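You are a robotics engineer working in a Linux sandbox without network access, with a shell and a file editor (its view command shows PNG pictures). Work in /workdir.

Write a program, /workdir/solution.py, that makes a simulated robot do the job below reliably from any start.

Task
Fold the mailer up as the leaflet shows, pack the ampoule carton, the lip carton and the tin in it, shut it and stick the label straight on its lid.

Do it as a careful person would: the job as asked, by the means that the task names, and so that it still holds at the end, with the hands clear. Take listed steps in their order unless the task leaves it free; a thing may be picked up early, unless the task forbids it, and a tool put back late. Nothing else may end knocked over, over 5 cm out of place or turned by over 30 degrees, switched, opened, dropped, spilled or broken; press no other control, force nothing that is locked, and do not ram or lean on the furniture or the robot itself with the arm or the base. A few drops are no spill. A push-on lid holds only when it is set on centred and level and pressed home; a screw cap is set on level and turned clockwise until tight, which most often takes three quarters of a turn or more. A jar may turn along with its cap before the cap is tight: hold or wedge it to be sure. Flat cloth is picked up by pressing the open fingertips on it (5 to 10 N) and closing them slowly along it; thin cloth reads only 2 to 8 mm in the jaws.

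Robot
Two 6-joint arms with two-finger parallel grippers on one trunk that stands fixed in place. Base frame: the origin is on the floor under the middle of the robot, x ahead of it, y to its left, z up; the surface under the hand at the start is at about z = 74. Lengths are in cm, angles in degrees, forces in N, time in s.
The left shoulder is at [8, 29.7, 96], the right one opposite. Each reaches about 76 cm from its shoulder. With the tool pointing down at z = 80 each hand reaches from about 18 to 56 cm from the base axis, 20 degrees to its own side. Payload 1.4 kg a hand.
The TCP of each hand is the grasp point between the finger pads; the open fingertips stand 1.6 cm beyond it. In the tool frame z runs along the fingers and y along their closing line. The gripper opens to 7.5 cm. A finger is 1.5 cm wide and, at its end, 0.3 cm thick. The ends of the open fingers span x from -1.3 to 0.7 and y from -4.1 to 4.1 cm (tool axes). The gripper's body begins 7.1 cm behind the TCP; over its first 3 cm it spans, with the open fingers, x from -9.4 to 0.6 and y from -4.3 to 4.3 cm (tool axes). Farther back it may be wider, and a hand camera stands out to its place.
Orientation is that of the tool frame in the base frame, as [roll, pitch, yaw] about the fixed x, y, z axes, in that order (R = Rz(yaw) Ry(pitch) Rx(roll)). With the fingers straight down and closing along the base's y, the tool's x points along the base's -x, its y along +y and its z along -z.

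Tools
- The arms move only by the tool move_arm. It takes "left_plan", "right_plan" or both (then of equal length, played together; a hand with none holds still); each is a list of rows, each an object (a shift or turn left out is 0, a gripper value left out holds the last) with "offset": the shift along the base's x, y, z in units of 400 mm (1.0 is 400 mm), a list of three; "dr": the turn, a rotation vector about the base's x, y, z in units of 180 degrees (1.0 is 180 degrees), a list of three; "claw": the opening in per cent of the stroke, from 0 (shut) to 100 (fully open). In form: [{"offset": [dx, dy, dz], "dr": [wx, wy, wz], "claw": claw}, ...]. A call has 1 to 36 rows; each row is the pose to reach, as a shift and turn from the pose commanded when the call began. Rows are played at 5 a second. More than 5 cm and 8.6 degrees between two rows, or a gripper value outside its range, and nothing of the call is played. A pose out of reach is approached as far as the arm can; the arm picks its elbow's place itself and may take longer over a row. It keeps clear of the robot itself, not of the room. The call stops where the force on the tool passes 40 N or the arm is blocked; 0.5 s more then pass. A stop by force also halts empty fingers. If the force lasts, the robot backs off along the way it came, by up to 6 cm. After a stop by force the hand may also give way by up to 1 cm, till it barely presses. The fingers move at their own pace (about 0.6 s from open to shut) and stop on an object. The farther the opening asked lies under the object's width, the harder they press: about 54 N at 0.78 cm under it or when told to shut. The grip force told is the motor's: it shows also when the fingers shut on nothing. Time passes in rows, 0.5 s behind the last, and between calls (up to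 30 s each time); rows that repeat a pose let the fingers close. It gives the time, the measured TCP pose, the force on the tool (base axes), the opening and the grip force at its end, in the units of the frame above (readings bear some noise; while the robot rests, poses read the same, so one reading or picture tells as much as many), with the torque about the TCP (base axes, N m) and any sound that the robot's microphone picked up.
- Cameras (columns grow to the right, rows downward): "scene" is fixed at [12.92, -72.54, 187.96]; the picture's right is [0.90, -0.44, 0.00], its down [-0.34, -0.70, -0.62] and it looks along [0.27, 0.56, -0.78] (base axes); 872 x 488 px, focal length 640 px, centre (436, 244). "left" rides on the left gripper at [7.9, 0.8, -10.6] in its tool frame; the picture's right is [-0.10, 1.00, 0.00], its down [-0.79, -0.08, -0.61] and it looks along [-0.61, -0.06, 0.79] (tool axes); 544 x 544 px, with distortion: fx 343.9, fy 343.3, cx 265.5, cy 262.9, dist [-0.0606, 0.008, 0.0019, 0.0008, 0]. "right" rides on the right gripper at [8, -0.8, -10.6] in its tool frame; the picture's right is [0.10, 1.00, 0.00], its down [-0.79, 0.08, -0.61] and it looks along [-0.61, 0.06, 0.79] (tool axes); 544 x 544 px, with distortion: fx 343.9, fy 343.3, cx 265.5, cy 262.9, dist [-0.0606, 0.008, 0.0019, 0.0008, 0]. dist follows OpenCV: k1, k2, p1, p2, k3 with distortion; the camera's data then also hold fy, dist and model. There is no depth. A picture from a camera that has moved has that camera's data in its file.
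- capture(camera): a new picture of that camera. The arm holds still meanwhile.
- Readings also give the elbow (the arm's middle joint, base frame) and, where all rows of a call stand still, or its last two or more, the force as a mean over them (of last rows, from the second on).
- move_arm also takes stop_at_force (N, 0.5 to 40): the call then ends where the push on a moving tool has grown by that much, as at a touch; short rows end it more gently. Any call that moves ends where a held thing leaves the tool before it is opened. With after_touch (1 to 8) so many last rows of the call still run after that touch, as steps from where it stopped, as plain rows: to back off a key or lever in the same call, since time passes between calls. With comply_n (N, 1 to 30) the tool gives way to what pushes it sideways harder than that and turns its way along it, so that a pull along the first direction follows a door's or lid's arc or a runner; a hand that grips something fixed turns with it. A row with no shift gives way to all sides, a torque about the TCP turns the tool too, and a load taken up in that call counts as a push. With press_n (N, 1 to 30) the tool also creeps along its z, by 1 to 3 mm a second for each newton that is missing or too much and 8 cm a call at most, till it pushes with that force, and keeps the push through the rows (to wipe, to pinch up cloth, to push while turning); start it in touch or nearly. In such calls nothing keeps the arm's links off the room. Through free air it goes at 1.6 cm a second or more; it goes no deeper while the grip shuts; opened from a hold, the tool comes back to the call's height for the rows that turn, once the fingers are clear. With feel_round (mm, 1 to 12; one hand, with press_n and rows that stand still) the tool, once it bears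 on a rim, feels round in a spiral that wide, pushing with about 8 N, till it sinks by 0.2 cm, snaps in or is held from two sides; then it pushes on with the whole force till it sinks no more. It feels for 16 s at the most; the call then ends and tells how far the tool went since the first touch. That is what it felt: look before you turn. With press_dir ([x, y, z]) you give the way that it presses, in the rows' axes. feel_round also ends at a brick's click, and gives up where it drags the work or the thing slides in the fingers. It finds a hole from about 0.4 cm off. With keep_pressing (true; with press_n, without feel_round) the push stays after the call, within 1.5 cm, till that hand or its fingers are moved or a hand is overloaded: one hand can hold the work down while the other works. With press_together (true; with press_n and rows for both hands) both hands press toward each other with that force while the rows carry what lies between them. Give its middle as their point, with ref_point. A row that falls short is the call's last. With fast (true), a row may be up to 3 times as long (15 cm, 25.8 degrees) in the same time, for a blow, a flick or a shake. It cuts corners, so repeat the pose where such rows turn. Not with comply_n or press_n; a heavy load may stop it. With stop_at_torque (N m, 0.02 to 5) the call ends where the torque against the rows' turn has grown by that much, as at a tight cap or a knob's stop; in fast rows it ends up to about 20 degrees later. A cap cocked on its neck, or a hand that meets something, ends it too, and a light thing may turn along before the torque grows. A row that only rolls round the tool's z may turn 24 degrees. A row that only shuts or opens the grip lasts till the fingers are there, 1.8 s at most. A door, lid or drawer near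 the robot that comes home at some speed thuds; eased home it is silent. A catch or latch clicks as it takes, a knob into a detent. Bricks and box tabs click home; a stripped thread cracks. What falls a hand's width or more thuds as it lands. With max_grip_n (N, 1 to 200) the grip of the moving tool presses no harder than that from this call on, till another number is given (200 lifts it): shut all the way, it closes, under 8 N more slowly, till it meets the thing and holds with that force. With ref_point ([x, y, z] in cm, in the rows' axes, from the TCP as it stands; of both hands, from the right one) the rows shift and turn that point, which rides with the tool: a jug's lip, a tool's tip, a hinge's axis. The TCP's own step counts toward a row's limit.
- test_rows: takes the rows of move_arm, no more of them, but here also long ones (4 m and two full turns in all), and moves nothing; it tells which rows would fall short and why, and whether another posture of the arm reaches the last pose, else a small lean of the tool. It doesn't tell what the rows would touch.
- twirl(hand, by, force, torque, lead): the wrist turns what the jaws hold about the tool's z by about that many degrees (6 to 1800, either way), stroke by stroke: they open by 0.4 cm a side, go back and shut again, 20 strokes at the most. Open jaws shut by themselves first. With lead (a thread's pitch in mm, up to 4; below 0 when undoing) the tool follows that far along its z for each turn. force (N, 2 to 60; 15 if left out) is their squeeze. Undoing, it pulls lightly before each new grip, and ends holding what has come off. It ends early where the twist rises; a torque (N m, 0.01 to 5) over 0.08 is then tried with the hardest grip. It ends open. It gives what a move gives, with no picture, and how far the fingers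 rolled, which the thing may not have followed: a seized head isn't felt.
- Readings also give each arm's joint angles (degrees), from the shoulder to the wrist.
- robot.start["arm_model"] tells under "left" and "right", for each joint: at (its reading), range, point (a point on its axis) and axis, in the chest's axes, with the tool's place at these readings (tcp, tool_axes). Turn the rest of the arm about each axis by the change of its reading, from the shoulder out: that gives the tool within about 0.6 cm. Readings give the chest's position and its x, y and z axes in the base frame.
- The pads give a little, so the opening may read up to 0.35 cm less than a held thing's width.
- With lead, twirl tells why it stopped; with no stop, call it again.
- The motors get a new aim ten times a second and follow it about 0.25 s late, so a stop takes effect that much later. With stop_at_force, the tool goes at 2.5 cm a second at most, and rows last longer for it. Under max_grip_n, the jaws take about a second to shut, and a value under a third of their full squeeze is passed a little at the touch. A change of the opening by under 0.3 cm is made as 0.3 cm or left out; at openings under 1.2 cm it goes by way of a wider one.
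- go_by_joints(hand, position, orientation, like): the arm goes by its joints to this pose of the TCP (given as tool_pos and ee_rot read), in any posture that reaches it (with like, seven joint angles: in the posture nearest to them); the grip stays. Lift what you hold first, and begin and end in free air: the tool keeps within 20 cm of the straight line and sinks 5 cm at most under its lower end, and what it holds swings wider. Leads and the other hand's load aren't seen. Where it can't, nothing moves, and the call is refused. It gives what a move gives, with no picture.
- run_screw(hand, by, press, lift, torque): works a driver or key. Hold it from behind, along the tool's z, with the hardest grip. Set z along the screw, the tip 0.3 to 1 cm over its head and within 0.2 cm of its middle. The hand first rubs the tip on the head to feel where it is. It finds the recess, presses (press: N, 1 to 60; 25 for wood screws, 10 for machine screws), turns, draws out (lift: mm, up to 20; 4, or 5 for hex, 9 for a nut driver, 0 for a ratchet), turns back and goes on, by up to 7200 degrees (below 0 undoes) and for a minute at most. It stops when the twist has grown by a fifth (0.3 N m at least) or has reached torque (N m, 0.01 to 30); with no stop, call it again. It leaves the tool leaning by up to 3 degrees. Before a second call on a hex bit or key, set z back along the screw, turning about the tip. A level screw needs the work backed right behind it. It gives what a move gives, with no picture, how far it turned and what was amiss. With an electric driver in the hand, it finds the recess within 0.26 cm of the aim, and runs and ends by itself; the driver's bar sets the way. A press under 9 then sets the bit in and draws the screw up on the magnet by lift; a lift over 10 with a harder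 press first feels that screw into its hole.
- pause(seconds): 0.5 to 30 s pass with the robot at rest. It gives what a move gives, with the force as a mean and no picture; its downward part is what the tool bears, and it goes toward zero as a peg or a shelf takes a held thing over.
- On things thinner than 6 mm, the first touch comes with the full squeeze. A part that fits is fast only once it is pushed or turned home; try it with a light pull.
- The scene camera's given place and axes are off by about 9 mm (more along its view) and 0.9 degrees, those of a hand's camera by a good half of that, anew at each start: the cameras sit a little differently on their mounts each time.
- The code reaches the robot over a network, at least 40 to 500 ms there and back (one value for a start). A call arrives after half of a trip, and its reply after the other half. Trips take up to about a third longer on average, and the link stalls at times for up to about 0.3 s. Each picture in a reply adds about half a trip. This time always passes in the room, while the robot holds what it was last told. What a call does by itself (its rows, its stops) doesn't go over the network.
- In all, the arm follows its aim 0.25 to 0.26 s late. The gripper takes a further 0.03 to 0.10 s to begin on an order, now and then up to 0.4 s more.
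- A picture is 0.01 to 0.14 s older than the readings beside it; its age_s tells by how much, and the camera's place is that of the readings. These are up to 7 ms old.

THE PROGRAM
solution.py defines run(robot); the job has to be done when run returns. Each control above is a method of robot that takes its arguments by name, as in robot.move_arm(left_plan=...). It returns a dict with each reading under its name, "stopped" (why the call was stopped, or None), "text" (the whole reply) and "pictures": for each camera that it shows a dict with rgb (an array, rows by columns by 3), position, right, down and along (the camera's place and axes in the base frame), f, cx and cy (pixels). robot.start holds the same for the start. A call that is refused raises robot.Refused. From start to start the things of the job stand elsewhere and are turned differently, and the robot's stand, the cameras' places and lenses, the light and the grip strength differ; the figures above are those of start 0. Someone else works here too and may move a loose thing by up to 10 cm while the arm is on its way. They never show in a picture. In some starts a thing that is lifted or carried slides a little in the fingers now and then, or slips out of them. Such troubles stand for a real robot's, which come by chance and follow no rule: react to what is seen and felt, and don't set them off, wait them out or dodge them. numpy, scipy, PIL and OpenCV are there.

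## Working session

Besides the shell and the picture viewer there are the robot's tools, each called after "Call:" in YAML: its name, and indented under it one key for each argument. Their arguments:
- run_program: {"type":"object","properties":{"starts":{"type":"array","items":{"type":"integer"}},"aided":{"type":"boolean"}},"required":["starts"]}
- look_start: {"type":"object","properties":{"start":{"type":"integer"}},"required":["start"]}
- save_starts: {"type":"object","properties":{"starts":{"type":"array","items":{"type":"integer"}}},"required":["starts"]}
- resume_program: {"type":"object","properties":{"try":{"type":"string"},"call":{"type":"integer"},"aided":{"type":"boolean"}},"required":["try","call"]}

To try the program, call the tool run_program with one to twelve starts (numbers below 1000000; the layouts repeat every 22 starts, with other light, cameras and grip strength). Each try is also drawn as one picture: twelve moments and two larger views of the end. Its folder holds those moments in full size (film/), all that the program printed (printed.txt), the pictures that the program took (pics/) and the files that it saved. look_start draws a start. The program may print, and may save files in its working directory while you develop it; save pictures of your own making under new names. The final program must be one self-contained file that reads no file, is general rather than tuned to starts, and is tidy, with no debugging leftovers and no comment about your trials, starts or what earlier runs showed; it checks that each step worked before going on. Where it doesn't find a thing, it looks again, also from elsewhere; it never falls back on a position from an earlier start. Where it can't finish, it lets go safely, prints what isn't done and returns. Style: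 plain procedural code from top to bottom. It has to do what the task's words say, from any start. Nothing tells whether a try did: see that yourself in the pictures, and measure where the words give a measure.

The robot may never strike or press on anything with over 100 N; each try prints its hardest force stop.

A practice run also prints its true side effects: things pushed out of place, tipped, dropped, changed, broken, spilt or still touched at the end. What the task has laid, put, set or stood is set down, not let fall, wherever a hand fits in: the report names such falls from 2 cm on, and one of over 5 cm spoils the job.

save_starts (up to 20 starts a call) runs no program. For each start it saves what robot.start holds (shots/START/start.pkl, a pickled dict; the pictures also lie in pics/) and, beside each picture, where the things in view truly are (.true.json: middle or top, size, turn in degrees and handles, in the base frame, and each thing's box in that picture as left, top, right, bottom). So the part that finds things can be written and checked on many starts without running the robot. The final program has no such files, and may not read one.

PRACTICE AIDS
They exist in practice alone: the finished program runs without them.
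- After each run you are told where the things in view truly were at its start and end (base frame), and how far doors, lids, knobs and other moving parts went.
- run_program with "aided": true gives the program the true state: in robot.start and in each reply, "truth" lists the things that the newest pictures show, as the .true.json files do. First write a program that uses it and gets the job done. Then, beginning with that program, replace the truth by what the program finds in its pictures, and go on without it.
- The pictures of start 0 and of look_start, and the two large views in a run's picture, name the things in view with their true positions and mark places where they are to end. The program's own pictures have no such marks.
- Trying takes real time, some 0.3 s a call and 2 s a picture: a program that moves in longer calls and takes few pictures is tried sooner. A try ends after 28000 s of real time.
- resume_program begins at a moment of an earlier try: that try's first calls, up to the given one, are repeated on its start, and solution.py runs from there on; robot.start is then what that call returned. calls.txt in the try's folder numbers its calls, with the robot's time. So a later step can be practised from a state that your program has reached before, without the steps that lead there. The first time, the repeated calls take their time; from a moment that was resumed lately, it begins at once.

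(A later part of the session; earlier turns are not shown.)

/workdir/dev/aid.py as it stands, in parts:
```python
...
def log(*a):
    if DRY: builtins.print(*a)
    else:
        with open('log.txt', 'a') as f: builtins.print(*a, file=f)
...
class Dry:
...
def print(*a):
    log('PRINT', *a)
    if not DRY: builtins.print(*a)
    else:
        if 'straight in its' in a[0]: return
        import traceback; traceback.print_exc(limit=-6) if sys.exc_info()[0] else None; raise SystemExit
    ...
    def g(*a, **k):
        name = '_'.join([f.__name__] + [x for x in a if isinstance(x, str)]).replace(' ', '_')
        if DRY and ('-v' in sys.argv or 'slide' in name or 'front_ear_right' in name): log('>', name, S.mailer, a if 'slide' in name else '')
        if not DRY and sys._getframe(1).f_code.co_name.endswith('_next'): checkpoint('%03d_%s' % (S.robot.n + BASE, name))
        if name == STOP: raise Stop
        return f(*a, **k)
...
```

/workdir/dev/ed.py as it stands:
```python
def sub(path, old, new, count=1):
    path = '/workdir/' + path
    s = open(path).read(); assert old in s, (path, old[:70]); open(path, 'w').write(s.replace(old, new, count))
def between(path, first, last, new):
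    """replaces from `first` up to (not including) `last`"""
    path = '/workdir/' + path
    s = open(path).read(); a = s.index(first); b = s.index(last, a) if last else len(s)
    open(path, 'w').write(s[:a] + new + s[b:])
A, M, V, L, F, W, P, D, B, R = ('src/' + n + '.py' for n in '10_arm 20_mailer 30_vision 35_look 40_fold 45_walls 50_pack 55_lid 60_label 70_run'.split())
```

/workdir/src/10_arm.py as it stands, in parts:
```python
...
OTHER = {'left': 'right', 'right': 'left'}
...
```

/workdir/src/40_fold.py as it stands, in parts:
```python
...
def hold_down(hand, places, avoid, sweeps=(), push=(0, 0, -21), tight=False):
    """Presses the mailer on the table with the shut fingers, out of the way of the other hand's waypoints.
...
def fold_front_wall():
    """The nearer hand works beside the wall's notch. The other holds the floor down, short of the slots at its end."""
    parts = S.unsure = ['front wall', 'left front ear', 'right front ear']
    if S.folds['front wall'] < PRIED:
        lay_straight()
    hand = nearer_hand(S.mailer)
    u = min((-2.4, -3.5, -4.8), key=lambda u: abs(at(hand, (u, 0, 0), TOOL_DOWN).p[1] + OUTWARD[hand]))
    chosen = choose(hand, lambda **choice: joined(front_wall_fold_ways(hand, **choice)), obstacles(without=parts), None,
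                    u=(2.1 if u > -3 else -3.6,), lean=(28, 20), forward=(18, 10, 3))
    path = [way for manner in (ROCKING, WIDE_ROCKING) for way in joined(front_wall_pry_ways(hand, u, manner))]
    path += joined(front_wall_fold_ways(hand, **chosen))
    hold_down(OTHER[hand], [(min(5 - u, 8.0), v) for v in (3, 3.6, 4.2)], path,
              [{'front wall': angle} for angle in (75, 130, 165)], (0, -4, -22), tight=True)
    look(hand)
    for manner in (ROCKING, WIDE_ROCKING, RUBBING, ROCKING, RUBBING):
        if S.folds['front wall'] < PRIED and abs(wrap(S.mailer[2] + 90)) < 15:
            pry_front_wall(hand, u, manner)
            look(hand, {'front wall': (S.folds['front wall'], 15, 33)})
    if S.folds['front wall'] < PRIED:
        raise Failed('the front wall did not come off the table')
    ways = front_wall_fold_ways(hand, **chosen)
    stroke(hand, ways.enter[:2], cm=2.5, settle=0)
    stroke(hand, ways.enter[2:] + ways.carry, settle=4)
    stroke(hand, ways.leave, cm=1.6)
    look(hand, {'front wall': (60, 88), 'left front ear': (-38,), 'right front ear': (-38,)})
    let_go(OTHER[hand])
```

View /workdir/v/a.png

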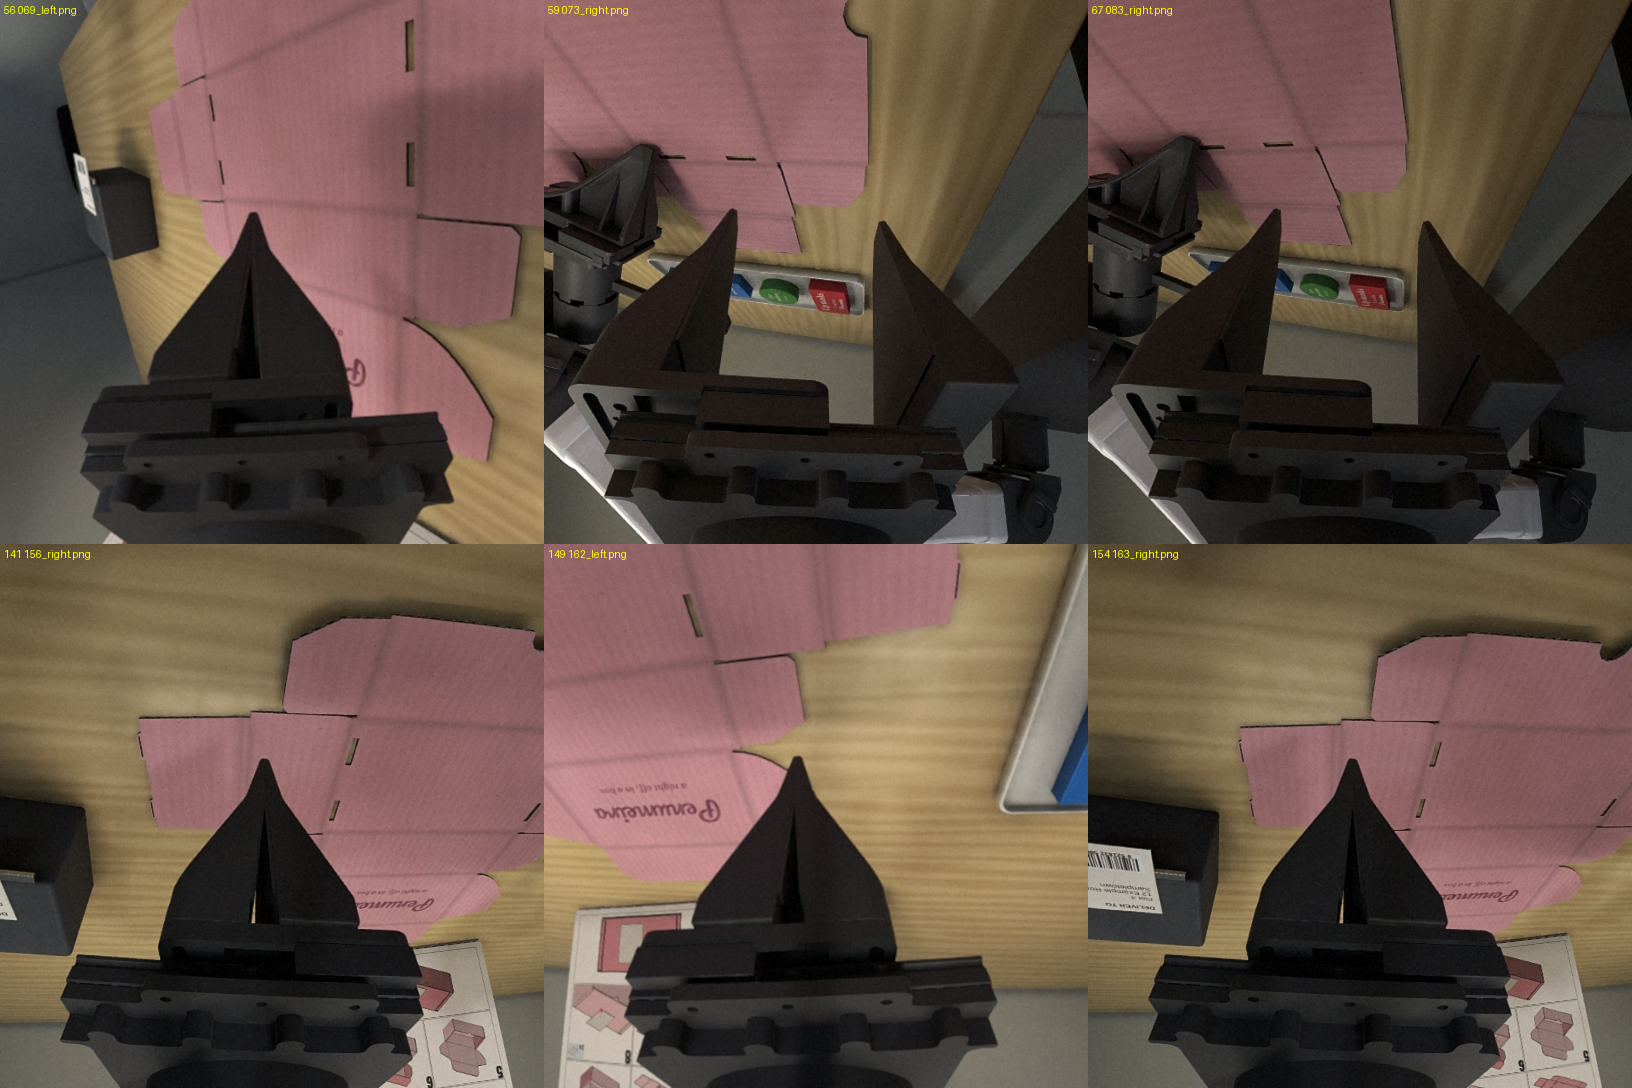

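```bash
cd /workdir && python3 - <<'EOF'
import sys; sys.path.insert(0,'dev')
from ed import *
sub(F, '''    hold_down(OTHER[hand], [(min(5 - u, 8.0), v) for v in (3, 3.6, 4.2)], path,
              [{'front wall': angle} for angle in (75, 130, 165)], (0, -4, -22), tight=True)''',
'''    hold_down(OTHER[hand], [(min(5 - u, 8.0), 3)], path, [{'front wall': angle} for angle in (75, 130, 165)],
              (0, -4, -22), tight=True)''')
EOF
f() { grep -n -B$3 -A$4 -m$5 "PRINT.*$2" runs/087_start$1/log.txt | grep -v -E ' cap |    plan' | cut -c1-210; echo ======; }
f 124 'tabs of the left' 34 3 1 | grep -v 'roll_side l tip 9'; f 125 'not as expected' 12 1 1; f 127 'missed the tin' 9 1 1
```

```text
473-#386 roll_side l tip 10.4 2.7 0.7 err 0.4 -0.5 -0.7 F -2 3 3 g0.26 | 37.7,-12.6,-98 t0 bw:89 lbe:87 lfe:89 lwT:2 rbe:93 rfe:92
474-#387 roll_side l tip 10.3 2.1 -0.0 err 0.3 -1.1 -1.4 F 2 -3 22 g0.26 | 37.7,-12.6,-98 t0 bw:89 lbe:86 lfe:89 lwT:2 rbe:93 rfe:92
475-#388 roll_side l tip 10.7 2.3 -0.0 err 1.0 -0.9 -1.4 F 4 -5 22 g1.38 | 37.7,-12.6,-98 t0 bw:89 lbe:83 lfe:82 lwT:2 rbe:93 rfe:92
476-#389 roll_side l tip 10.8 2.3 -0.1 err 0.8 -0.9 -1.5 F -3 1 19 g0.94 | 37.8,-12.6,-98 t0 bw:89 lbe:83 lfe:87 lwT:2 rbe:93 rfe:92
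477-#390 roll_side l tip 10.6 2.4 -0.1 err 0.6 -0.8 -1.5 F -2 0 18 g0.48 | 37.8,-12.6,-98 t0 bw:89 lbe:83 lfe:90 lwT:2 rbe:93 rfe:92
478-#391 roll_side l tip 10.7 2.4 -0.0 err 0.9 -0.8 -1.4 F 4 -3 22 g1.38 | 37.8,-12.6,-98 t0 bw:89 lbe:83 lfe:82 lwT:2 rbe:93 rfe:92
480-#393 roll_side l tip 10.3 2.5 1.7 err 0.3 -0.7 -0.3 F -3 4 0 g0.2 | 37.8,-12.7,-98 t0 bw:89 lbe:88 lfe:89 lwT:2 rbe:93 rfe:92
481-#394 roll_side l tip 10.1 2.4 1.7 err 0.4 -0.8 -0.3 F 3 -3 1 g1.38 | 37.8,-12.7,-98 t0 lbe:88 lfe:89 lwT:2 rbe:93 rfe:92
482-#395 roll_side l tip 10.2 2.3 1.5 err 0.3 -0.9 -0.5 F -2 1 -1 g0.94 | 37.8,-12.7,-98 t0 bw:89 lbe:88 lfe:89 lwT:2 rbe:93 rfe:92
483-#396 roll_side l tip 10.2 2.1 -0.0 err 0.3 -1.1 -1.4 F 0 0 24 g0.94 | 37.8,-12.7,-98 t0 bw:89 lbe:88 lfe:86 lwT:2 rbe:93 rfe:92
484-#397 roll_side l tip 10.0 2.2 -0.0 err 0.3 -1.0 -1.4 F 3 -1 20 g1.5 | 37.8,-12.7,-98 t0 bw:89 lbe:88 lfe:84 lwT:2 rbe:93 rfe:92
485-#398 roll_side l tip 10.6 2.6 1.0 err 0.3 -0.6 -0.4 F 4 -1 3 g1.45 | 37.8,-12.7,-98 t0 bw:89 lbe:88 lfe:87 lwT:2 rbe:93 rfe:92
486-#399 roll_side l tip 10.3 3.0 1.1 err -0.4 -0.2 -0.3 F 1 -0 1 g0.34 | 38.1,-12.6,-99 t0 bw:89 lbe:89 lfe:92 lwT:2 rbe:92 rfe:92
487-#400 roll_side l tip 10.0 2.4 0.1 err -0.6 -0.8 -1.3 F 4 -4 23 g0.41 | 38.1,-12.6,-99 t0 bw:89 lbe:90 lfe:92 lwT:2 rbe:92 rfe:92
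488-#401 roll_side l tip 10.4 2.7 -0.2 err 0.1 -0.5 -1.6 F 1 1 20 g1.45 | 38.0,-12.6,-99 t0 bw:89 lbe:87 lfe:80 lwT:2 rbe:93 rfe:92
489-#402 roll_side l tip 10.5 2.6 -0.2 err -0.1 -0.6 -1.6 F -3 5 17 g0.95 | 38.0,-12.6,-99 t0 bw:89 lbe:87 lfe:84 lwT:2 rbe:93 rfe:92
490-   TEXT stopped in row 3 (left hand): the held thing left the tool; the commanded pose is now the measured one [] [0.6, 0.8, 2.6] [0.6, -0.3, 0.2]
491-#404 roll_side l tip 10.0 2.8 -0.1 err -0.6 -0.4 -1.5 F 2 1 17 g0.56 | 38.0,-12.6,-99 t0 bw:88 lbe:90 lfe:87 lwT:2 rbe:92 rfe:92
492-#405 roll_side l tip 10.3 2.9 -0.3 err -0.0 -0.3 -1.7 F 1 4 18 g1.45 | 38.0,-12.6,-99 t0 bw:88 lbe:89 lfe:80 lwT:2 rbe:92 rfe:92
493-#406 roll_side l tip 10.3 2.9 1.2 err -0.0 -0.3 -0.8 F -2 4 -2 g1.43 | 38.0,-12.6,-99 t0 bw:88 lbe:90 lfe:84 lwT:2 rbe:92 rfe:92
494-#407 roll_side l tip 10.2 3.1 1.6 err -0.4 -0.1 -0.4 F -1 3 -1 g0.34 | 38.2,-12.5,-100 t1 bw:89 lbe:90 lfe:90 lwT:2 rbe:92 rfe:92 row:2
495-#408 roll_side l tip 10.3 2.1 1.3 err -0.1 -1.1 -0.7 F 5 -3 1 g1.38 | 38.1,-12.6,-99 t0 bw:89 lbe:93 lfe:89 lwT:2 rbe:92 rfe:92
496-#409 roll_side l tip 10.6 2.3 1.4 err 0.0 -0.9 -0.6 F -2 3 -1 g0.92 | 38.3,-12.5,-100 t0 bw:89 lbe:88 lfe:87 lwT:2 rbe:91 rfe:92
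497-#410 roll_side l tip 10.1 2.2 -0.0 err -0.5 -1.0 -1.4 F -0 0 23 g0.94 | 38.3,-12.5,-100 t0 bw:89 lbe:97 lfe:89 lwT:2 rbe:91 rfe:92
500-#413 roll_side l tip 10.2 3.1 1.1 err 0.2 -0.1 -0.3 F -3 3 4 g0.27 | 38.3,-12.5,-100 t0 bw:89 lbe:89 lfe:88 lwT:3 rbe:91 rfe:92
501-#414 roll_side l tip 10.1 2.5 0.3 err 0.2 -0.7 -1.1 F 2 -3 24 g0.29 | 38.3,-12.5,-100 t0 bw:89 lbe:89 lfe:87 lwT:3 rbe:91 rfe:92
503-#416 roll_side l tip 10.3 2.4 0.1 err 0.3 -0.8 -1.3 F -2 3 20 g0.85 | 38.3,-12.4,-100 t0 bw:89 lbe:89 lfe:85 lwT:3 rbe:91 rfe:92
504-#417 roll_side l tip 10.4 2.4 0.2 err 0.4 -0.8 -1.2 F -1 3 20 g0.53 | 38.3,-12.4,-100 t0 bw:89 lbe:88 lfe:85 lwT:3 rbe:91 rfe:92
507:PRINT Trying again, as the tabs of the left wall did not click home.
508-#420 back_off l tip 9.8 3.0 1.2 err -0.1 -0.1 0.0 F 1 1 1 g3.25 | 38.4,-12.4,-100 t0 bw:89 lbe:88 lfe:77 lwT:3 rbe:91 rfe:92
509-#421 back_off l tip 10.2 1.9 8.8 err 0.3 -1.2 -1.3 F -0 1 -2 g3.25 | 38.4,-12.4,-100 t0 bw:89 lbe:88 lfe:76 rbe:91 rfe:92
510-  TRAVEL left build_left_wall room 0.8 margin 48 cloud 0.8 ball 47 row 0/16 at [-11.   3.  10.] table 10.3 beam 6.0 arm 4.5
======
65-#45 pry_front_wall r tip -2.8 -11.1 9.8 err -0.1 -0.1 0.1 F -1 0 -3 g5.98 | 38.4,-4.0,-90 t0 fw:32
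67-   fit r ok sh 0.78 st 0.01 n358 cam 0.0 0.1 M 38.5 -3.8 -91 (d 0.1 0.2 -0.7) fw:32/32
68-#47 fold_front_wall r tip -3.5 -13.9 2.4 err 0.1 -0.1 -0.2 F -0 1 3 g0.0 | 38.4,-4.0,-90 t0 fw:32
69-#48 fold_front_wall r tip -3.7 -2.0 1.6 err -0.1 -1.2 0.2 F 1 -8 23 g0.0 | 38.4,-4.0,-90 t0 fw:161 lfe:-75 rfe:-75
70-#49 fold_front_wall r tip -3.5 -9.7 10.4 err 0.1 0.1 0.1 F -3 4 -1 g0.0 | 38.4,-4.0,-90 t0 fw:84 lfe:-37 rfe:-37
72-   fit r ok sh 0.64 st 0.01 n575 cam 0.0 0.1 M 38.4 -3.7 -90 (d 0.0 0.3 -0.5) fw:84/84 lfe:-37/-37 rfe:-38/-37
73-== 051_fold_front_ear_right t=92.8
75-   fit l BAD sh 0.13 st 0.14 n506 cam 0.0 0.1 M 39.0 -4.7 -92 (d 3.8 -0.4 13.0)
76-   fit l BAD sh 0.14 st 0.13 n506 cam 0.0 0.1 M 39.0 -4.8 -92 (d 3.8 -0.5 12.6)
77:PRINT Trying again, as the mailer is not as expected.
78-#55 back_off l tip 5.0 -5.8 10.1 err 0.0 -0.0 -0.0 F 1 -1 1 g5.8 | 35.2,-4.3,-105 t0 fw:84 lfe:-32 rfe:-32
======
382-   sight lip carton 1 (array([39.43,  4.61, 90.73]), 1.9000000000000001) (array([39.5,  4.6, 92. ]), 76.7) in 2.4
383-   sight tin 6 (array([44.47, 28.2 , 48.58]), 0.4) (array([ 44.8,  28.7, -87. ]), 75.2) in -18.2
384-== 331_take_good_tin t=571.1
385-  plan tin ('left', (35, 0), 240, 0) take 0.0 lay [ 0. 90.  0.]
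387-   sight tin 1 (array([44.55, 28.55, 65.96]), 0.4) (array([ 44.8,  28.7, -87. ]), 75.2) in -18.5
388-#335 take_good l tip 24.4 6.2 3.4 err 0.0 0.1 0.2 F 0 1 2 g7.42 | 39.1,4.1,-89 t0 bw:89 lbe:90 lfe:90 liw:88 low:90 lwT:91
389-#336 take_good l tip 24.4 6.1 1.2 err 0.0 0.0 0.2 F -0 -0 1 g7.42 | 39.1,4.1,-89 t0 bw:89 lbe:90 lfe:90 liw:88 low:90 lwT:91 rwT:93
390-#337 take_good l tip 24.4 6.1 1.0 err 0.1 0.0 0.0 F -0 -0 1 g0.0 | 39.1,4.1,-89 t0 bw:89 lbe:90 lfe:90 liw:88 low:90 lwT:91 rwT:93
391:PRINT Trying again, as the left hand missed the tin.
392-#338 back_off l tip 24.3 6.1 1.1 err -0.1 0.0 0.1 F 0 2 -1 g0.0 | 39.1,4.1,-89 t0 bw:89 lbe:90 lfe:90 liw:88 low:90 lwT:91 rwT:93
======
```

```bash
cd /workdir && f() { grep -n -B$3 -A$4 -m$5 "PRINT.*$2" runs/087_start$1/log.txt | grep -v -E ' cap |    plan' | cut -c1-230; echo ======; }
f 128 'stopped on its way' 10 2 1; f 129 'did not come off' 46 0 1 | grep -v ' fit ' ; f 129 'stopped on its way' 10 2 1; grep -n 'TEXT stopped' runs/087_start*/log.txt | grep -v 'held thing' | cut -c1-140
```

```text
350-  plan lip carton ('left', (15, 0), 0, 0) take 2.1 lay [ 6.48  0.   12.  ]
351-  TRAVEL left arrive room 0.7 margin 10 cloud 0.7 ball 54 row 0/43 at [ 2.  6. 20.] table 17.0 beam 7.4 arm 11.7
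352-#312 true_up l tip 39.0 17.7 8.2 err -0.1 -0.5 -0.7 F 0 -0 1 g6.31 | 37.2,1.0,-87 t0 rbe:90 riw:86 row:90 rwT:93
354-   sight lip carton 1 (array([54.49, 40.52, 99.71]), 0.4) (array([ 54.3,  41.3, 100. ]), 75.2) in -35.4
355-#314 take_good l tip 39.6 17.9 2.2 err 0.2 -0.7 -0.8 F -0 2 2 g6.31 | 37.2,1.0,-87 t0 rbe:90 riw:86 row:90 rwT:93
356-#315 take_good l tip 39.6 18.0 0.6 err 0.2 -0.6 -0.2 F -1 -3 4 g6.29 | 37.2,1.0,-87 t0 rbe:90 riw:86 row:90 rwT:93
357-#316 take_good l tip 39.7 18.4 0.5 err 0.2 -0.2 -0.3 F -0 1 4 g4.55 | 37.2,1.0,-87 t0 rbe:90 riw:86 row:90 rwT:93
358-   TEXT stopped in row 5 (left hand): the held thing left the tool; the commanded pose is now the measured one [] [-2.7, -0.1, -0.2] [-0.3, 0.7, -0.4]
359-#317 take_good l tip 39.6 17.9 7.3 err 0.1 -0.7 -2.0 F -0 -3 -0 g1.36 | 37.2,1.0,-87 t0 rbe:90 riw:86 row:90 rwT:93
360:PRINT Trying again, as a hand was stopped on its way.
361-#318 back_off l tip 39.6 17.9 7.4 err 0.1 -0.0 0.0 F -0 -5 -0 g3.17 | 37.2,1.0,-87 t0 rbe:90 riw:86 row:90 rwT:93
362-#318 back_off r tip 27.0 -7.5 20.1 err 0.0 0.0 -0.0 F 0 1 0 g7.5 | 37.2,1.0,-87 t0 rbe:90 riw:86 row:90 rwT:93
======
289-#260 hold_side_wall l tip 10.1 -0.8 2.3 err 0.1 -0.3 -0.5 F -1 2 12 g0.85 | 38.3,-7.9,-95 t0 bw:87 fw:88 lbe:90 lfe:90 liw:87 low:90 lwT:93
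290-#261 slide_box l tip 30.0 -3.5 2.5 err 0.2 -0.7 -0.3 F -2 4 -1 g0.85 | 38.0,12.2,-91 t1 bw:87 fw:88 lbe:90 lfe:90 liw:87 low:90 lwT:93 rfe:93
291-#262 release l tip 10.3 -0.9 2.8 err 0.3 -0.4 -0.0 F 0 2 -5 g0.88 | 38.2,12.3,-90 t1 bw:87 fw:88 lbe:90 lfe:90 liw:87 low:90 lwT:93 rfe:93
292-#263 release l tip 10.2 -0.6 3.0 err 0.2 -0.1 0.2 F -0 1 -2 g2.96 | 38.2,12.3,-90 t0 bw:87 fw:88 lbe:90 lfe:90 liw:87 low:90 lwT:92 rfe:93
293-#264 release l tip 10.2 -0.4 10.0 err 0.2 0.1 0.2 F 0 3 -3 g2.96 | 38.2,12.3,-90 t0 bw:87 fw:88 lbe:90 lfe:90 liw:87 low:90 lwT:92
296-  room unfit_for_right_wall [ 38.15  -7.86 -94.69] -> [ 38.12  12.27 -90.39] unfit 0.0 (2 s)
297-  choose hold_down l {'place': (3, 0), 'lean': 20, 'forward': 10, 'turn': (25, 90)} cost 3.3 margin 42 q3 123 strain 16 room 0.9 (2.5s) cloud 0.9 ball 19 row 4/8 at [-0.  7. 20.] table 7.3 beam 7.8 arm 11.9
300-#269 hold_down l tip 3.4 -0.4 2.2 err 0.4 -0.4 -0.2 F -0 0 2 g0.0 | 38.2,12.3,-90 t0 bw:87 fw:88 lbe:90 lfe:90 liw:87 low:90 lwT:92
301-#270 hold_down l tip 3.7 -1.0 -0.1 err 0.7 -1.0 -0.5 F -1 1 23 g0.0 | 38.2,12.3,-90 t0 bw:87 fw:88 lbe:90 lfe:90 liw:87 low:90 lwT:92
302-#271 pry_up r tip 25.8 -0.4 3.3 err -0.1 -0.4 0.3 F -0 -0 2 g0.0 | 38.2,12.3,-90 t0 bw:87 fw:88 lbe:90 lfe:90 liw:87 low:90 lwT:92
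305-#273 pry r tip 25.9 -0.4 0.1 err 0.0 -0.4 0.2 F -1 -0 10 g0.0 | 38.2,12.3,-90 t0 bw:87 fw:88 lbe:90 lfe:90 liw:87 low:90 lwT:92
306-#274 pry r tip 23.9 0.2 0.4 err -0.7 0.2 0.3 F 8 -3 2 g0.0 | 38.2,12.4,-90 t0 bw:87 fw:88 lbe:90 lfe:90 liw:87 low:90 lwT:92
307-#275 pry r tip 18.6 0.7 6.3 err -3.1 0.7 0.8 F -3 6 -2 g0.0 | 38.2,12.4,-90 t0 bw:87 fw:88 lbe:90 lfe:90 liw:87 low:90 lwT:92
308-#276 pry r tip 26.0 -0.2 3.3 err 0.1 -0.2 0.3 F -0 -0 2 g0.0 | 38.2,12.4,-90 t0 bw:87 fw:88 lbe:90 lfe:90 liw:87 low:90 lwT:92
311-#278 pry r tip 26.0 -0.3 0.1 err 0.1 -0.3 0.2 F 1 1 10 g0.0 | 38.2,12.4,-90 t0 bw:87 fw:88 lbe:90 lfe:90 liw:87 low:90 lwT:92
312-#279 pry r tip 24.0 -0.0 0.3 err -0.6 -0.0 0.1 F 9 -4 2 g0.0 | 38.2,12.5,-90 t0 bw:87 fw:88 lbe:90 lfe:90 liw:87 low:90 lwT:92
313-#280 pry r tip 19.0 0.8 5.8 err -2.8 0.8 0.3 F 3 -4 -3 g0.0 | 38.2,12.5,-90 t0 bw:87 fw:88 lbe:90 lfe:90 liw:87 low:90 lwT:92
314-#281 pry r tip 26.1 0.1 3.2 err 0.2 0.1 0.2 F 1 2 1 g0.0 | 38.2,12.5,-90 t0 bw:87 fw:88 lbe:90 lfe:90 liw:87 low:90 lwT:92
317-#283 pry r tip 26.0 -0.3 0.1 err 0.1 -0.3 0.2 F 2 -2 10 g0.0 | 38.2,12.5,-90 t0 bw:87 fw:88 lbe:90 lfe:90 liw:87 low:90 lwT:92
318-#284 pry r tip 24.1 0.5 0.4 err -0.6 0.5 0.2 F 7 -1 2 g0.0 | 38.2,12.5,-90 t0 bw:87 fw:88 lbe:90 lfe:90 liw:87 low:90 lwT:92
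319-#285 pry r tip 18.8 0.7 6.1 err -3.0 0.7 0.6 F 3 -3 -2 g0.0 | 38.2,12.5,-90 t0 bw:87 fw:88 lbe:90 lfe:90 liw:87 low:90 lwT:92
320-#286 pry r tip 25.7 -0.2 3.3 err -0.2 -0.2 0.3 F 0 0 2 g0.0 | 38.2,12.5,-90 t0 bw:87 fw:88 lbe:90 lfe:90 liw:87 low:90 lwT:92
323-#288 pry r tip 25.8 -0.4 0.1 err -0.1 -0.4 0.1 F 0 -1 9 g0.0 | 38.2,12.5,-90 t0 bw:87 fw:88 lbe:90 lfe:90 liw:87 low:90 lwT:92
324-#289 pry r tip 23.9 0.2 0.4 err -0.7 0.2 0.3 F 8 -2 2 g0.0 | 38.3,12.6,-90 t0 bw:87 fw:88 lbe:90 lfe:90 liw:87 low:90 lwT:92
325-#290 pry r tip 18.6 0.6 5.9 err -3.0 0.6 0.5 F 2 -2 -3 g0.0 | 38.3,12.6,-90 t0 bw:87 fw:88 lbe:90 lfe:90 liw:87 low:90 lwT:92
326-#291 pry r tip 26.1 -0.3 3.2 err 0.2 -0.3 0.2 F 1 -0 1 g0.0 | 38.3,12.6,-90 t0 bw:87 fw:88 lbe:90 lfe:90 liw:87 low:90 lwT:92
329-#293 pry r tip 26.0 -0.3 0.1 err 0.1 -0.3 0.2 F 0 2 10 g0.0 | 38.3,12.6,-90 t0 bw:87 fw:88 lbe:90 lfe:90 liw:87 low:90 lwT:92
330-#294 pry r tip 23.9 0.2 0.3 err -0.7 0.2 0.2 F 9 -8 2 g0.0 | 38.3,12.7,-90 t0 bw:87 fw:88 lbe:90 lfe:90 liw:87 low:90 lwT:92
331-#295 pry r tip 18.6 0.8 6.2 err -3.1 0.8 0.7 F 1 -1 -2 g0.0 | 38.3,12.7,-90 t0 bw:88 fw:88 lbe:90 lfe:90 liw:87 low:90 lwT:92
332-#296 pry r tip 25.8 -0.3 3.3 err -0.1 -0.3 0.3 F 1 1 2 g0.0 | 38.3,12.7,-90 t0 bw:88 fw:88 lbe:90 lfe:90 liw:87 low:90 lwT:92
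335:PRINT Trying again, as the right inner wall did not come off the table.
======
491-   sight tin 6 (array([42.86, 39.39, 10.51]), 0.4) (array([ 43.4,  38.5, -70. ]), 75.2) in -33.4
492-== 432_take_good_tin t=817.6
493-  plan tin ('left', (35, 0), 0, 0) take 0.0 lay [ 0. 90.  0.]
495-   sight tin 1 (array([42.96, 38.57, 50.48]), 0.4) (array([ 43.4,  38.5, -70. ]), 75.2) in -32.6
496-#436 take_good l tip 38.3 5.7 3.3 err -0.1 -0.1 0.1 F 2 1 3 g7.45 | 38.2,0.1,-88 t0 lbe:90 low:90 rbe:90 riw:86 row:90 rwT:93
497-#437 take_good l tip 38.3 5.8 1.1 err -0.1 0.0 0.1 F 1 0 2 g7.45 | 38.2,0.1,-88 t0 lbe:90 low:90 rbe:90 riw:86 row:90 rwT:93
498-#438 take_good l tip 38.3 5.8 1.1 err -0.1 0.0 0.1 F 1 -0 2 g5.41 | 38.2,0.1,-88 t0 lbe:90 low:90 rbe:90 riw:86 row:90 rwT:93
499-   TEXT stopped in row 4 (left hand): the held thing left the tool; the commanded pose is now the measured one [] [1.0, -0.9, -1.5] [1.4, -0.7, 0.4]
500-#439 take_good l tip 38.4 6.1 8.0 err -0.0 0.4 -1.5 F -1 1 -2 g3.91 | 38.2,0.1,-88 t0 lbe:90 lwT:90 rbe:90 riw:86 row:90 rwT:93
501:PRINT Trying again, as a hand was stopped on its way.
502-#440 back_off l tip 38.4 6.1 8.0 err 0.0 -0.0 -0.0 F 0 -0 0 g5.71 | 38.2,0.1,-88 t0 lbe:90 lwT:90 rbe:90 riw:86 row:90 rwT:93
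503-#440 back_off r tip 26.8 -8.1 20.0 err -0.0 -0.0 0.0 F -0 -0 -0 g7.48 | 38.2,0.1,-88 t0 lbe:90 lwT:90 rbe:90 riw:86 row:90 rwT:93
======
runs/087_start124/log.txt:220:   TEXT stopped in row 20 (right hand): the force on the tool passed its limit at 40 N (the readings are from 
runs/087_start125/log.txt:578:   TEXT stopped in row 7 (left hand): the force on the tool passed its limit at 40 N (the readings are from af
runs/087_start127/log.txt:219:   TEXT stopped in row 4 (right hand): the force on the tool passed its limit at 40 N (the readings are from a
runs/087_start127/log.txt:317:   TEXT stopped in row 3 (right hand): the force on the tool passed its limit at 40 N (the readings are from a
runs/087_start128/log.txt:274:   TEXT stopped in row 4 (left hand): the force on the tool passed its limit at 40 N (the readings are from af
runs/087_start129/log.txt:147:   TEXT stopped in row 4 (left hand): the force on the tool passed its limit at 40 N (the readings are from af
runs/087_start129/log.txt:219:   TEXT stopped in row 4 (right hand): the force on the tool passed its limit at 40 N (the readings are from a
runs/087_start129/log.txt:389:   TEXT stopped in row 7 (right hand): the force on the tool passed its limit at 40 N (the readings are from a
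runs/087_start130/log.txt:264:   TEXT stopped in row 5 (right hand): the force on the tool passed its limit at 40 N (the readings are from a
runs/087_start130/log.txt:296:   TEXT stopped in row 8 (left hand): the force on the tool passed its limit at 40 N (the readings are from af
runs/087_start132/log.txt:199:   TEXT stopped in row 5 (right hand): the force on the tool passed its limit at 40 N (the readings are from a
runs/087_start132/log.txt:302:   TEXT stopped in row 8 (right hand): the force on the tool passed its limit at 40 N (the readings are from a
runs/087_start134/log.txt:196:   TEXT stopped in row 4 (left hand): the force on the tool passed its limit at 40 N (the readings are from af
runs/087_start134/log.txt:313:   TEXT stopped in row 2 (left hand): the force on the tool passed its limit at 40 N (the readings are from af
runs/087_start135/log.txt:251:   TEXT stopped in row 4 (right hand): the force on the tool passed its limit at 40 N (the readings are from a
```

```bash
cd /workdir && sed -n '335,392p' runs/087_start129/log.txt | grep -v -E ' cap |    plan| fit ' | cut -c1-130 | head -32; cat > dev/pries.py <<'EOF'
import glob,re,sys,collections
for r in sys.argv[1:]:
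  for d in sorted(glob.glob(f'runs/{r}_start*')):
    out=[]; cur=None; first=[]
    L=open(d+'/log.txt').read().split('\n')
    for i,l in enumerate(L):
        if l.startswith('=='): cur=[l.split()[1].split('_',1)[1].replace('fold_','').replace('build_',''),0]; out.append(cur)
        if re.match(r'#\d+ pry [lr]',l): cur[1]+=1
        if re.match(r'#\d+ roll_side',l) and not re.match(r'#\d+ roll_side',L[i-1]) and not L[i-1].startswith('   TEXT'):
            nxt=[x for x in L[i:i+5] if 'roll_side' in x]
            first.append('/'.join(re.search(r' g([\d.]+)',x).group(1) for x in nxt[1:2]))
    print(d[5:], ' '.join(f'{n}:{c//4}' for n,c in out if c), '| gaps', first)
EOF
python3 dev/pries.py 085 086 087; grep -n -B50 'PRINT.*tabs of the left' runs/087_start124/log.txt | head -0; awk '/== .*build_left_wall/{f=1} f' runs/087_start124/log.txt | grep -v ' cap ' | grep -n -E 'pry|get_under|fit.*iw|choose|room' | cut -c1-190 | head -40
```

```text
PRINT Trying again, as the right inner wall did not come off the table.
#298 back_off l tip 3.3 -0.3 0.3 err -0.3 0.6 0.4 F 2 -4 3 g0.0 | 38.3,12.7,-90 t0 bw:88 fw:88 lbe:90 lfe:90 liw:87 low:90 lwT:92
#298 back_off r tip 26.0 -0.5 3.3 err 0.0 -0.1 -0.0 F -1 4 -2 g0.0 | 38.3,12.7,-90 t0 bw:88 fw:88 lbe:90 lfe:90 liw:87 low:90 lwT:
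#299 back_off r tip 26.0 -0.4 12.6 err 0.0 -0.0 0.3 F 1 0 -3 g0.0 | 38.3,12.7,-90 t0 bw:88 fw:88 lbe:90 lfe:90 liw:87 low:90 lwT:9
#300 back_off l tip 5.6 -3.5 9.5 err -0.1 0.0 0.1 F -1 2 -3 g0.0 | 38.3,12.7,-90 t0 bw:88 fw:88 lbe:90 lfe:90 liw:87 low:90 lwT:92
   label True [ 46.21 -35.33 -86.28] [ 46.3 -35.6 -87. ]
== 312_build_right_wall t=569.7
   label True [ 46.18 -35.46 -86.97] [ 46.3 -35.6 -87. ]
  room unfit_for_right_wall [ 38.12  12.66 -89.93] -> [ 38.12  12.66 -89.93] unfit 0.0 (0 s)
  choose hold_down l {'place': (3, 0), 'lean': 20, 'forward': 10, 'turn': (25, 90)} cost 3.8 margin 42 q3 123 strain 16 room 0.8 (
#328 hold_down l tip 3.2 -0.4 2.3 err 0.2 -0.4 -0.0 F -0 -0 3 g0.0 | 38.3,12.7,-90 t0 bw:88 fw:88 lbe:90 lfe:90 liw:87 low:90 lwT:
#329 hold_down l tip 3.6 -1.1 -0.1 err 0.6 -1.1 -0.5 F 0 -0 24 g0.0 | 38.3,12.7,-90 t0 bw:88 fw:88 lbe:90 lfe:90 liw:87 low:90 lwT
#330 pry_up r tip 26.0 -0.1 3.2 err 0.0 -0.1 0.2 F -2 1 1 g0.0 | 38.3,12.7,-90 t0 bw:88 fw:88 lbe:90 lfe:90 liw:87 low:90 lwT:92
#332 pry r tip 26.1 -0.4 0.1 err 0.2 -0.4 0.1 F -0 -0 9 g0.0 | 38.3,12.7,-90 t0 bw:88 fw:88 lbe:90 lfe:90 liw:87 low:90 lwT:92
#333 pry r tip 20.3 0.9 1.0 err -4.3 0.9 0.9 F 1 -3 1 g0.0 | 38.3,12.7,-90 t0 bw:88 fw:88 lbe:90 lfe:90 liw:87 low:90 lwT:92
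#334 pry r tip 18.5 0.5 5.9 err -3.0 0.5 0.4 F 1 0 -2 g0.0 | 38.3,12.7,-90 t0 bw:88 fw:88 lbe:90 lfe:90 liw:87 low:90 lwT:92
#335 pry r tip 25.8 -0.2 3.2 err -0.1 -0.2 0.2 F 1 -0 1 g0.0 | 38.3,12.7,-90 t0 bw:88 fw:88 lbe:90 lfe:90 liw:87 low:90 lwT:92
#337 pry r tip 25.9 -0.2 0.1 err -0.0 -0.2 0.2 F -0 1 10 g0.0 | 38.3,12.7,-90 t0 bw:88 fw:88 lbe:90 lfe:90 liw:87 low:90 lwT:92
#338 pry r tip 24.1 0.1 0.3 err -0.5 0.1 0.2 F 8 -3 2 g0.0 | 38.3,12.8,-90 t0 bw:88 fw:88 lbe:90 lfe:90 liw:87 low:90 lwT:92
#339 pry r tip 18.8 0.7 6.0 err -3.1 0.7 0.5 F 1 -1 -2 g0.0 | 38.3,12.8,-90 t0 bw:88 fw:88 lbe:90 lfe:90 liw:87 low:90 lwT:92
#340 pry r tip 26.0 -0.5 3.0 err 0.0 -0.5 -0.0 F -0 0 1 g0.0 | 38.3,12.8,-90 t0 bw:88 fw:88 lbe:90 lfe:90 liw:87 low:90 lwT:92
   TEXT stopped in row 7 (right hand): the force on the tool passed its limit at 40 N (the readings are from after the stop); the 
#343 pry r tip 25.9 -0.3 0.1 err -0.0 -0.3 0.2 F 1 -4 12 g0.0 | 38.4,12.7,-90 t0 bw:88 fw:88 lbe:90 lfe:90 liw:87 low:90 lwT:92
#344 pry r tip 24.3 -0.1 0.2 err -0.4 -0.1 0.1 F 8 -1 4 g0.0 | 38.4,12.8,-90 t0 bw:88 fw:88 lbe:90 lfe:90 liw:87 low:90 lwT:92
#345 pry r tip 21.7 -0.0 5.5 err -0.3 -0.0 0.0 F 5 1 -1 g0.0 | 38.4,12.8,-90 t0 bw:88 fw:88 lbe:90 lfe:90 liw:87 low:90 lwT:92 riw
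085_start100 back_ear_right:1 back_ear_left:1 left_wall:1 right_wall:1 | gaps ['1.68', '1.75']
085_start101 back_ear_right:1 back_ear_left:1 left_wall:1 right_wall:1 | gaps ['1.7', '1.82']
085_start102 back_ear_right:1 back_ear_left:1 left_wall:1 right_wall:1 | gaps ['1.72', '1.8']
085_start103 back_ear_right:1 back_ear_left:1 left_wall:1 right_wall:2 | gaps ['1.5', '1.77']
085_start104 back_ear_right:1 back_ear_left:1 left_wall:1 right_wall:1 | gaps ['1.72', '1.82']
085_start105 back_ear_right:1 back_ear_left:2 left_wall:2 right_wall:2 | gaps ['1.41', '1.47', '3.44', '1.69']
085_start106 back_ear_right:1 back_ear_left:1 left_wall:1 right_wall:1 | gaps ['1.75', '1.82']
085_start107 back_ear_right:1 back_ear_left:1 left_wall:1 right_wall:1 | gaps ['1.72', '1.72']
085_start108 back_ear_right:1 back_ear_left:1 left_wall:2 right_wall:2 | gaps ['1.77', '1.79']
085_start109 back_ear_right:2 back_ear_left:1 left_wall:1 right_wall:2 | gaps ['1.82', '1.74']
085_start110 back_ear_right:2 back_ear_left:1 left_wall:1 right_wall:1 | gaps ['1.75', '1.72']
085_start111 back_ear_right:1 back_ear_left:1 left_wall:1 right_wall:1 | gaps ['1.73', '1.7']
19:  room unfit_for_left_wall [  38.68   -5.12 -100.19] -> [ 38.33 -11.93 -99.89] unfit 3.3 (1 s)
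38:#330 get_under_side_flap l tip 24.2 3.6 0.2 err 1.9 0.4 -0.5 F 9 0 4 g0.0 | 38.2,-11.5,-102 t0 bw:88 rbe:87 rfe:92
39:#331 get_under_side_flap l tip 26.9 3.2 7.3 err 0.1 0.0 -0.0 F -1 0 -2 g0.0 | 38.2,-11.5,-101 t0 bw:88 rbe:87 rfe:92
41:#334 pry l tip 25.8 -0.2 -0.2 err -0.1 -0.2 -0.1 F -1 2 8 g0.0 | 38.2,-11.5,-102 t0 bw:88 rbe:87 rfe:92
42:#335 pry l tip 23.5 -0.1 -0.0 err -1.1 -0.1 0.2 F 6 -4 1 g0.0 | 38.1,-12.1,-101 t0 bw:88 rbe:89 rfe:92
43:#336 pry l tip 21.5 -0.2 5.0 err -0.1 -0.2 -0.2 F 6 -1 -2 g0.0 | 37.9,-12.7,-101 t0 bw:88 liw:15 low:5 lwT:18 rbe:90 rfe:92
44:#337 pry l tip 26.0 -0.0 3.0 err 0.1 -0.0 0.0 F 1 1 1 g0.0 | 37.9,-12.7,-101 t0 bw:88 lwT:3 rbe:90 rfe:92
45:   fit l ok sh 0.82 st 0.00 n281 cam 0.0 0.0 M 37.6 -13.3 -101 (d -0.3 -0.6 0.3) liw:4/-1
47:#341 get_under_side_flap l tip 22.1 3.3 0.5 err -0.2 0.1 -0.2 F 2 3 0 g0.0 | 38.0,-12.9,-101 t0 bw:88 liw:-2 lwT:2 rbe:90 rfe:92
129:  TRAVEL left build_left_wall room 0.8 margin 48 cloud 0.8 ball 47 row 0/16 at [-11.   3.  10.] table 10.3 beam 6.0 arm 4.5
131:   fit l ok sh 0.58 st 0.01 n587 cam 0.0 0.0 M 38.5 -13.3 -100 (d 0.1 -0.9 -0.2) lfe:93/76 low:-1/0 lwT:1/3 liw:1/-1
134:#428 get_under_side_flap l tip 22.2 3.0 0.8 err -0.1 -0.2 0.2 F -0 -2 4 g0.0 | 38.4,-12.4,-100 t0 bw:89 lwT:3 rbe:91 rfe:92
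217:  TRAVEL left build_left_wall room 0.9 margin 48 cloud 0.9 ball 47 row 0/16 at [-12.   3.   9.] table 10.3 beam 6.0 arm 5.0
219:   fit l BAD sh 0.28 st 0.51 n488 cam 0.0 0.0 M 38.3 -13.4 -100 (d -0.0 -1.3 -0.2) lfe:93/73 low:64/0 lwT:62/3 liw:55/-1
220:   fit l BAD sh 0.28 st 0.51 n488 cam 0.0 0.0 M 38.2 -13.5 -101 (d -0.1 -1.4 -0.9) lfe:93/73 low:64/0 lwT:61/3 liw:55/-1
228:   fit r ok sh 0.51 st 0.03 n1243 cam 0.0 0.0 M 37.8 -12.7 -100 (d -0.3 -0.6 0.3) bw:40/42 lfe:93/74 low:0/-0 lwT:1/3 liw:1/-1 rbe:95/90
229:   fit l ok sh 0.76 st 0.17 n179 cam 0.0 0.0 M 37.7 -12.7 -100 (d -0.4 -0.6 0.4) bw:39/42 lfe:93/74 low:1/-0 lwT:-1/3 liw:0/-1 rbe:95/90
230:   fit r ok sh 0.55 st 0.01 n514 cam 0.0 0.1 M 37.8 -12.7 -100 (d -0.3 -0.6 0.4) bw:39/42 lfe:93/74 low:-1/-0 lwT:1/3 liw:2/-1 rbe:95/90
231:   fit l ok sh 0.64 st 0.01 n648 cam 0.0 0.1 M 37.7 -12.7 -100 (d -0.4 -0.6 0.1) bw:41/42 lfe:93/74 low:5/-0 lwT:-3/3 liw:-3/-1 rbe:90/90
232:   fit l ok sh 0.44 st 0.04 n865 cam 0.0 0.2 M 37.7 -12.8 -100 (d -0.4 -0.7 0.3) bw:41/42 lfe:93/74 low:0/-0 lwT:1/3 liw:2/-1 rbe:90/90
233:   fit r ok sh 0.42 st 0.04 n1203 cam 0.1 0.1 M 37.7 -12.9 -100 (d -0.4 -0.8 -0.0) bw:40/42 lfe:93/74 low:2/-0 lwT:1/3 liw:2/-1 rbe:97/90
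234:   fit r ok sh 0.50 st 0.03 n1243 cam 0.1 0.1 M 37.7 -12.8 -100 (d -0.4 -0.7 0.2) bw:40/42 lfe:93/74 low:-0/-0 lwT:1/3 liw:2/-1 rbe:95/90
244:  room unfit_for_left_wall [ 37.73 -12.76 -99.8 ] -> [ 37.73 -12.76 -99.8 ] unfit 1.5 (0 s)
248:#547 pry_up l tip 26.0 -0.1 2.8 err 0.0 -0.1 -0.2 F 1 -1 2 g0.0 | 38.1,-12.1,-100 t0 bw:42 fw:86 lwT:3 rbe:90 rfe:88
250:#549 pry l tip 26.0 -0.0 -0.2 err 0.1 -0.0 -0.1 F -0 -1 9 g0.0 | 38.1,-12.1,-100 t0 bw:42 fw:86 lwT:3 rbe:90 rfe:88
251:#550 pry l tip 24.0 0.2 -0.0 err -0.6 0.2 0.2 F 9 -5 2 g0.0 | 38.1,-12.1,-100 t0 bw:42 fw:85 lwT:2 rbe:90 rfe:88
252:#551 pry l tip 21.7 0.3 5.2 err -0.1 0.3 0.1 F 7 -3 2 g0.0 | 38.1,-12.1,-100 t0 bw:42 fw:85 lfe:74 liw:28 lwT:22 rbe:90 rfe:88
253:#552 pry l tip 26.1 0.2 2.7 err 0.1 0.2 -0.3 F 0 1 1 g0.0 | 38.1,-12.1,-100 t0 bw:42 fw:85 liw:9 lwT:6 rbe:90 rfe:88
254:   fit l ok sh 0.78 st 0.00 n350 cam 0.0 0.0 M 37.7 -12.8 -100 (d -0.4 -0.7 0.3) lfe:93/74 liw:15/9
266:#570 get_under_side_flap l tip 23.2 3.3 0.1 err 0.8 0.1 -0.5 F 5 2 3 g0.0 | 37.8,-12.3,-101 t0 bw:87 liw:9 lwT:6 rbe:88 rfe:88
304:  room unfit_for_right_wall [  37.62  -13.23 -101.36] -> [ 39.43   0.12 -90.64] unfit 0.8 (2 s)
308:#619 pry_up r tip 26.1 0.0 2.6 err 0.2 0.0 -0.4 F -2 2 2 g0.0 | 39.4,0.7,-91 t0 bw:87 fw:88 lbe:90 lfe:90 liw:87 low:90 lwT:92
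310:#621 pry r tip 26.1 -0.1 0.0 err 0.1 -0.1 0.1 F -0 2 10 g0.0 | 39.4,0.7,-91 t0 bw:87 fw:88 lbe:90 lfe:90 liw:87 low:90 lwT:92
311:#622 pry r tip 23.9 0.1 0.1 err -0.7 0.1 0.1 F 6 -3 1 g0.0 | 39.4,0.8,-91 t0 bw:87 fw:88 lbe:90 lfe:90 liw:87 low:90 lwT:92
312:#623 pry r tip 21.5 0.1 5.4 err -0.2 0.1 0.0 F 5 0 -0 g0.0 | 39.4,0.8,-91 t0 bw:87 fw:88 lbe:90 lfe:90 liw:87 low:90 lwT:92 riw:30 rwT:22
313:#624 pry r tip 26.3 -0.2 2.7 err 0.3 -0.2 -0.3 F -0 1 2 g0.0 | 39.4,0.8,-91 t0 bw:87 fw:88 lbe:90 lfe:90 liw:87 low:90 lwT:92 riw:10 rwT:6
314:   fit r ok sh 0.78 st 0.00 n331 cam 0.0 0.0 M 39.1 0.1 -91 (d -0.3 -0.7 0.2) riw:15/10
321:#636 get_under_side_flap r tip 22.8 3.0 0.4 err 0.5 -0.2 -0.2 F 3 3 -3 g0.0 | 39.4,1.0,-91 t0 fw:88 lbe:90 lfe:90 liw:88 low:90 lwT:92 riw:13 rwT:9
387:  TRAVEL left arrive room 0.9 margin 31 cloud 0.9 ball 54 row 9/10 at [-1.  6. 24.] table 14.1 beam 12.5 arm 13.1
393:  TRAVEL left arrive room 0.9 margin 28 cloud 0.9 ball 54 row 0/12 at [-1.  6. 24.] table 12.6 beam 10.2 arm 13.1Traceback (most recent call last):
  File "/workdir/dev/pries.py", line 7, in <module>
    if l.startswith('=='): cur=[l.split()[1].split('_',1)[1].replace('fold_','').replace('build_',''),0]; out.append(cur)
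                                ~~~~~~~~~~~~~~~~~~~~~~~~~^^^
IndexError: list index out of range
```

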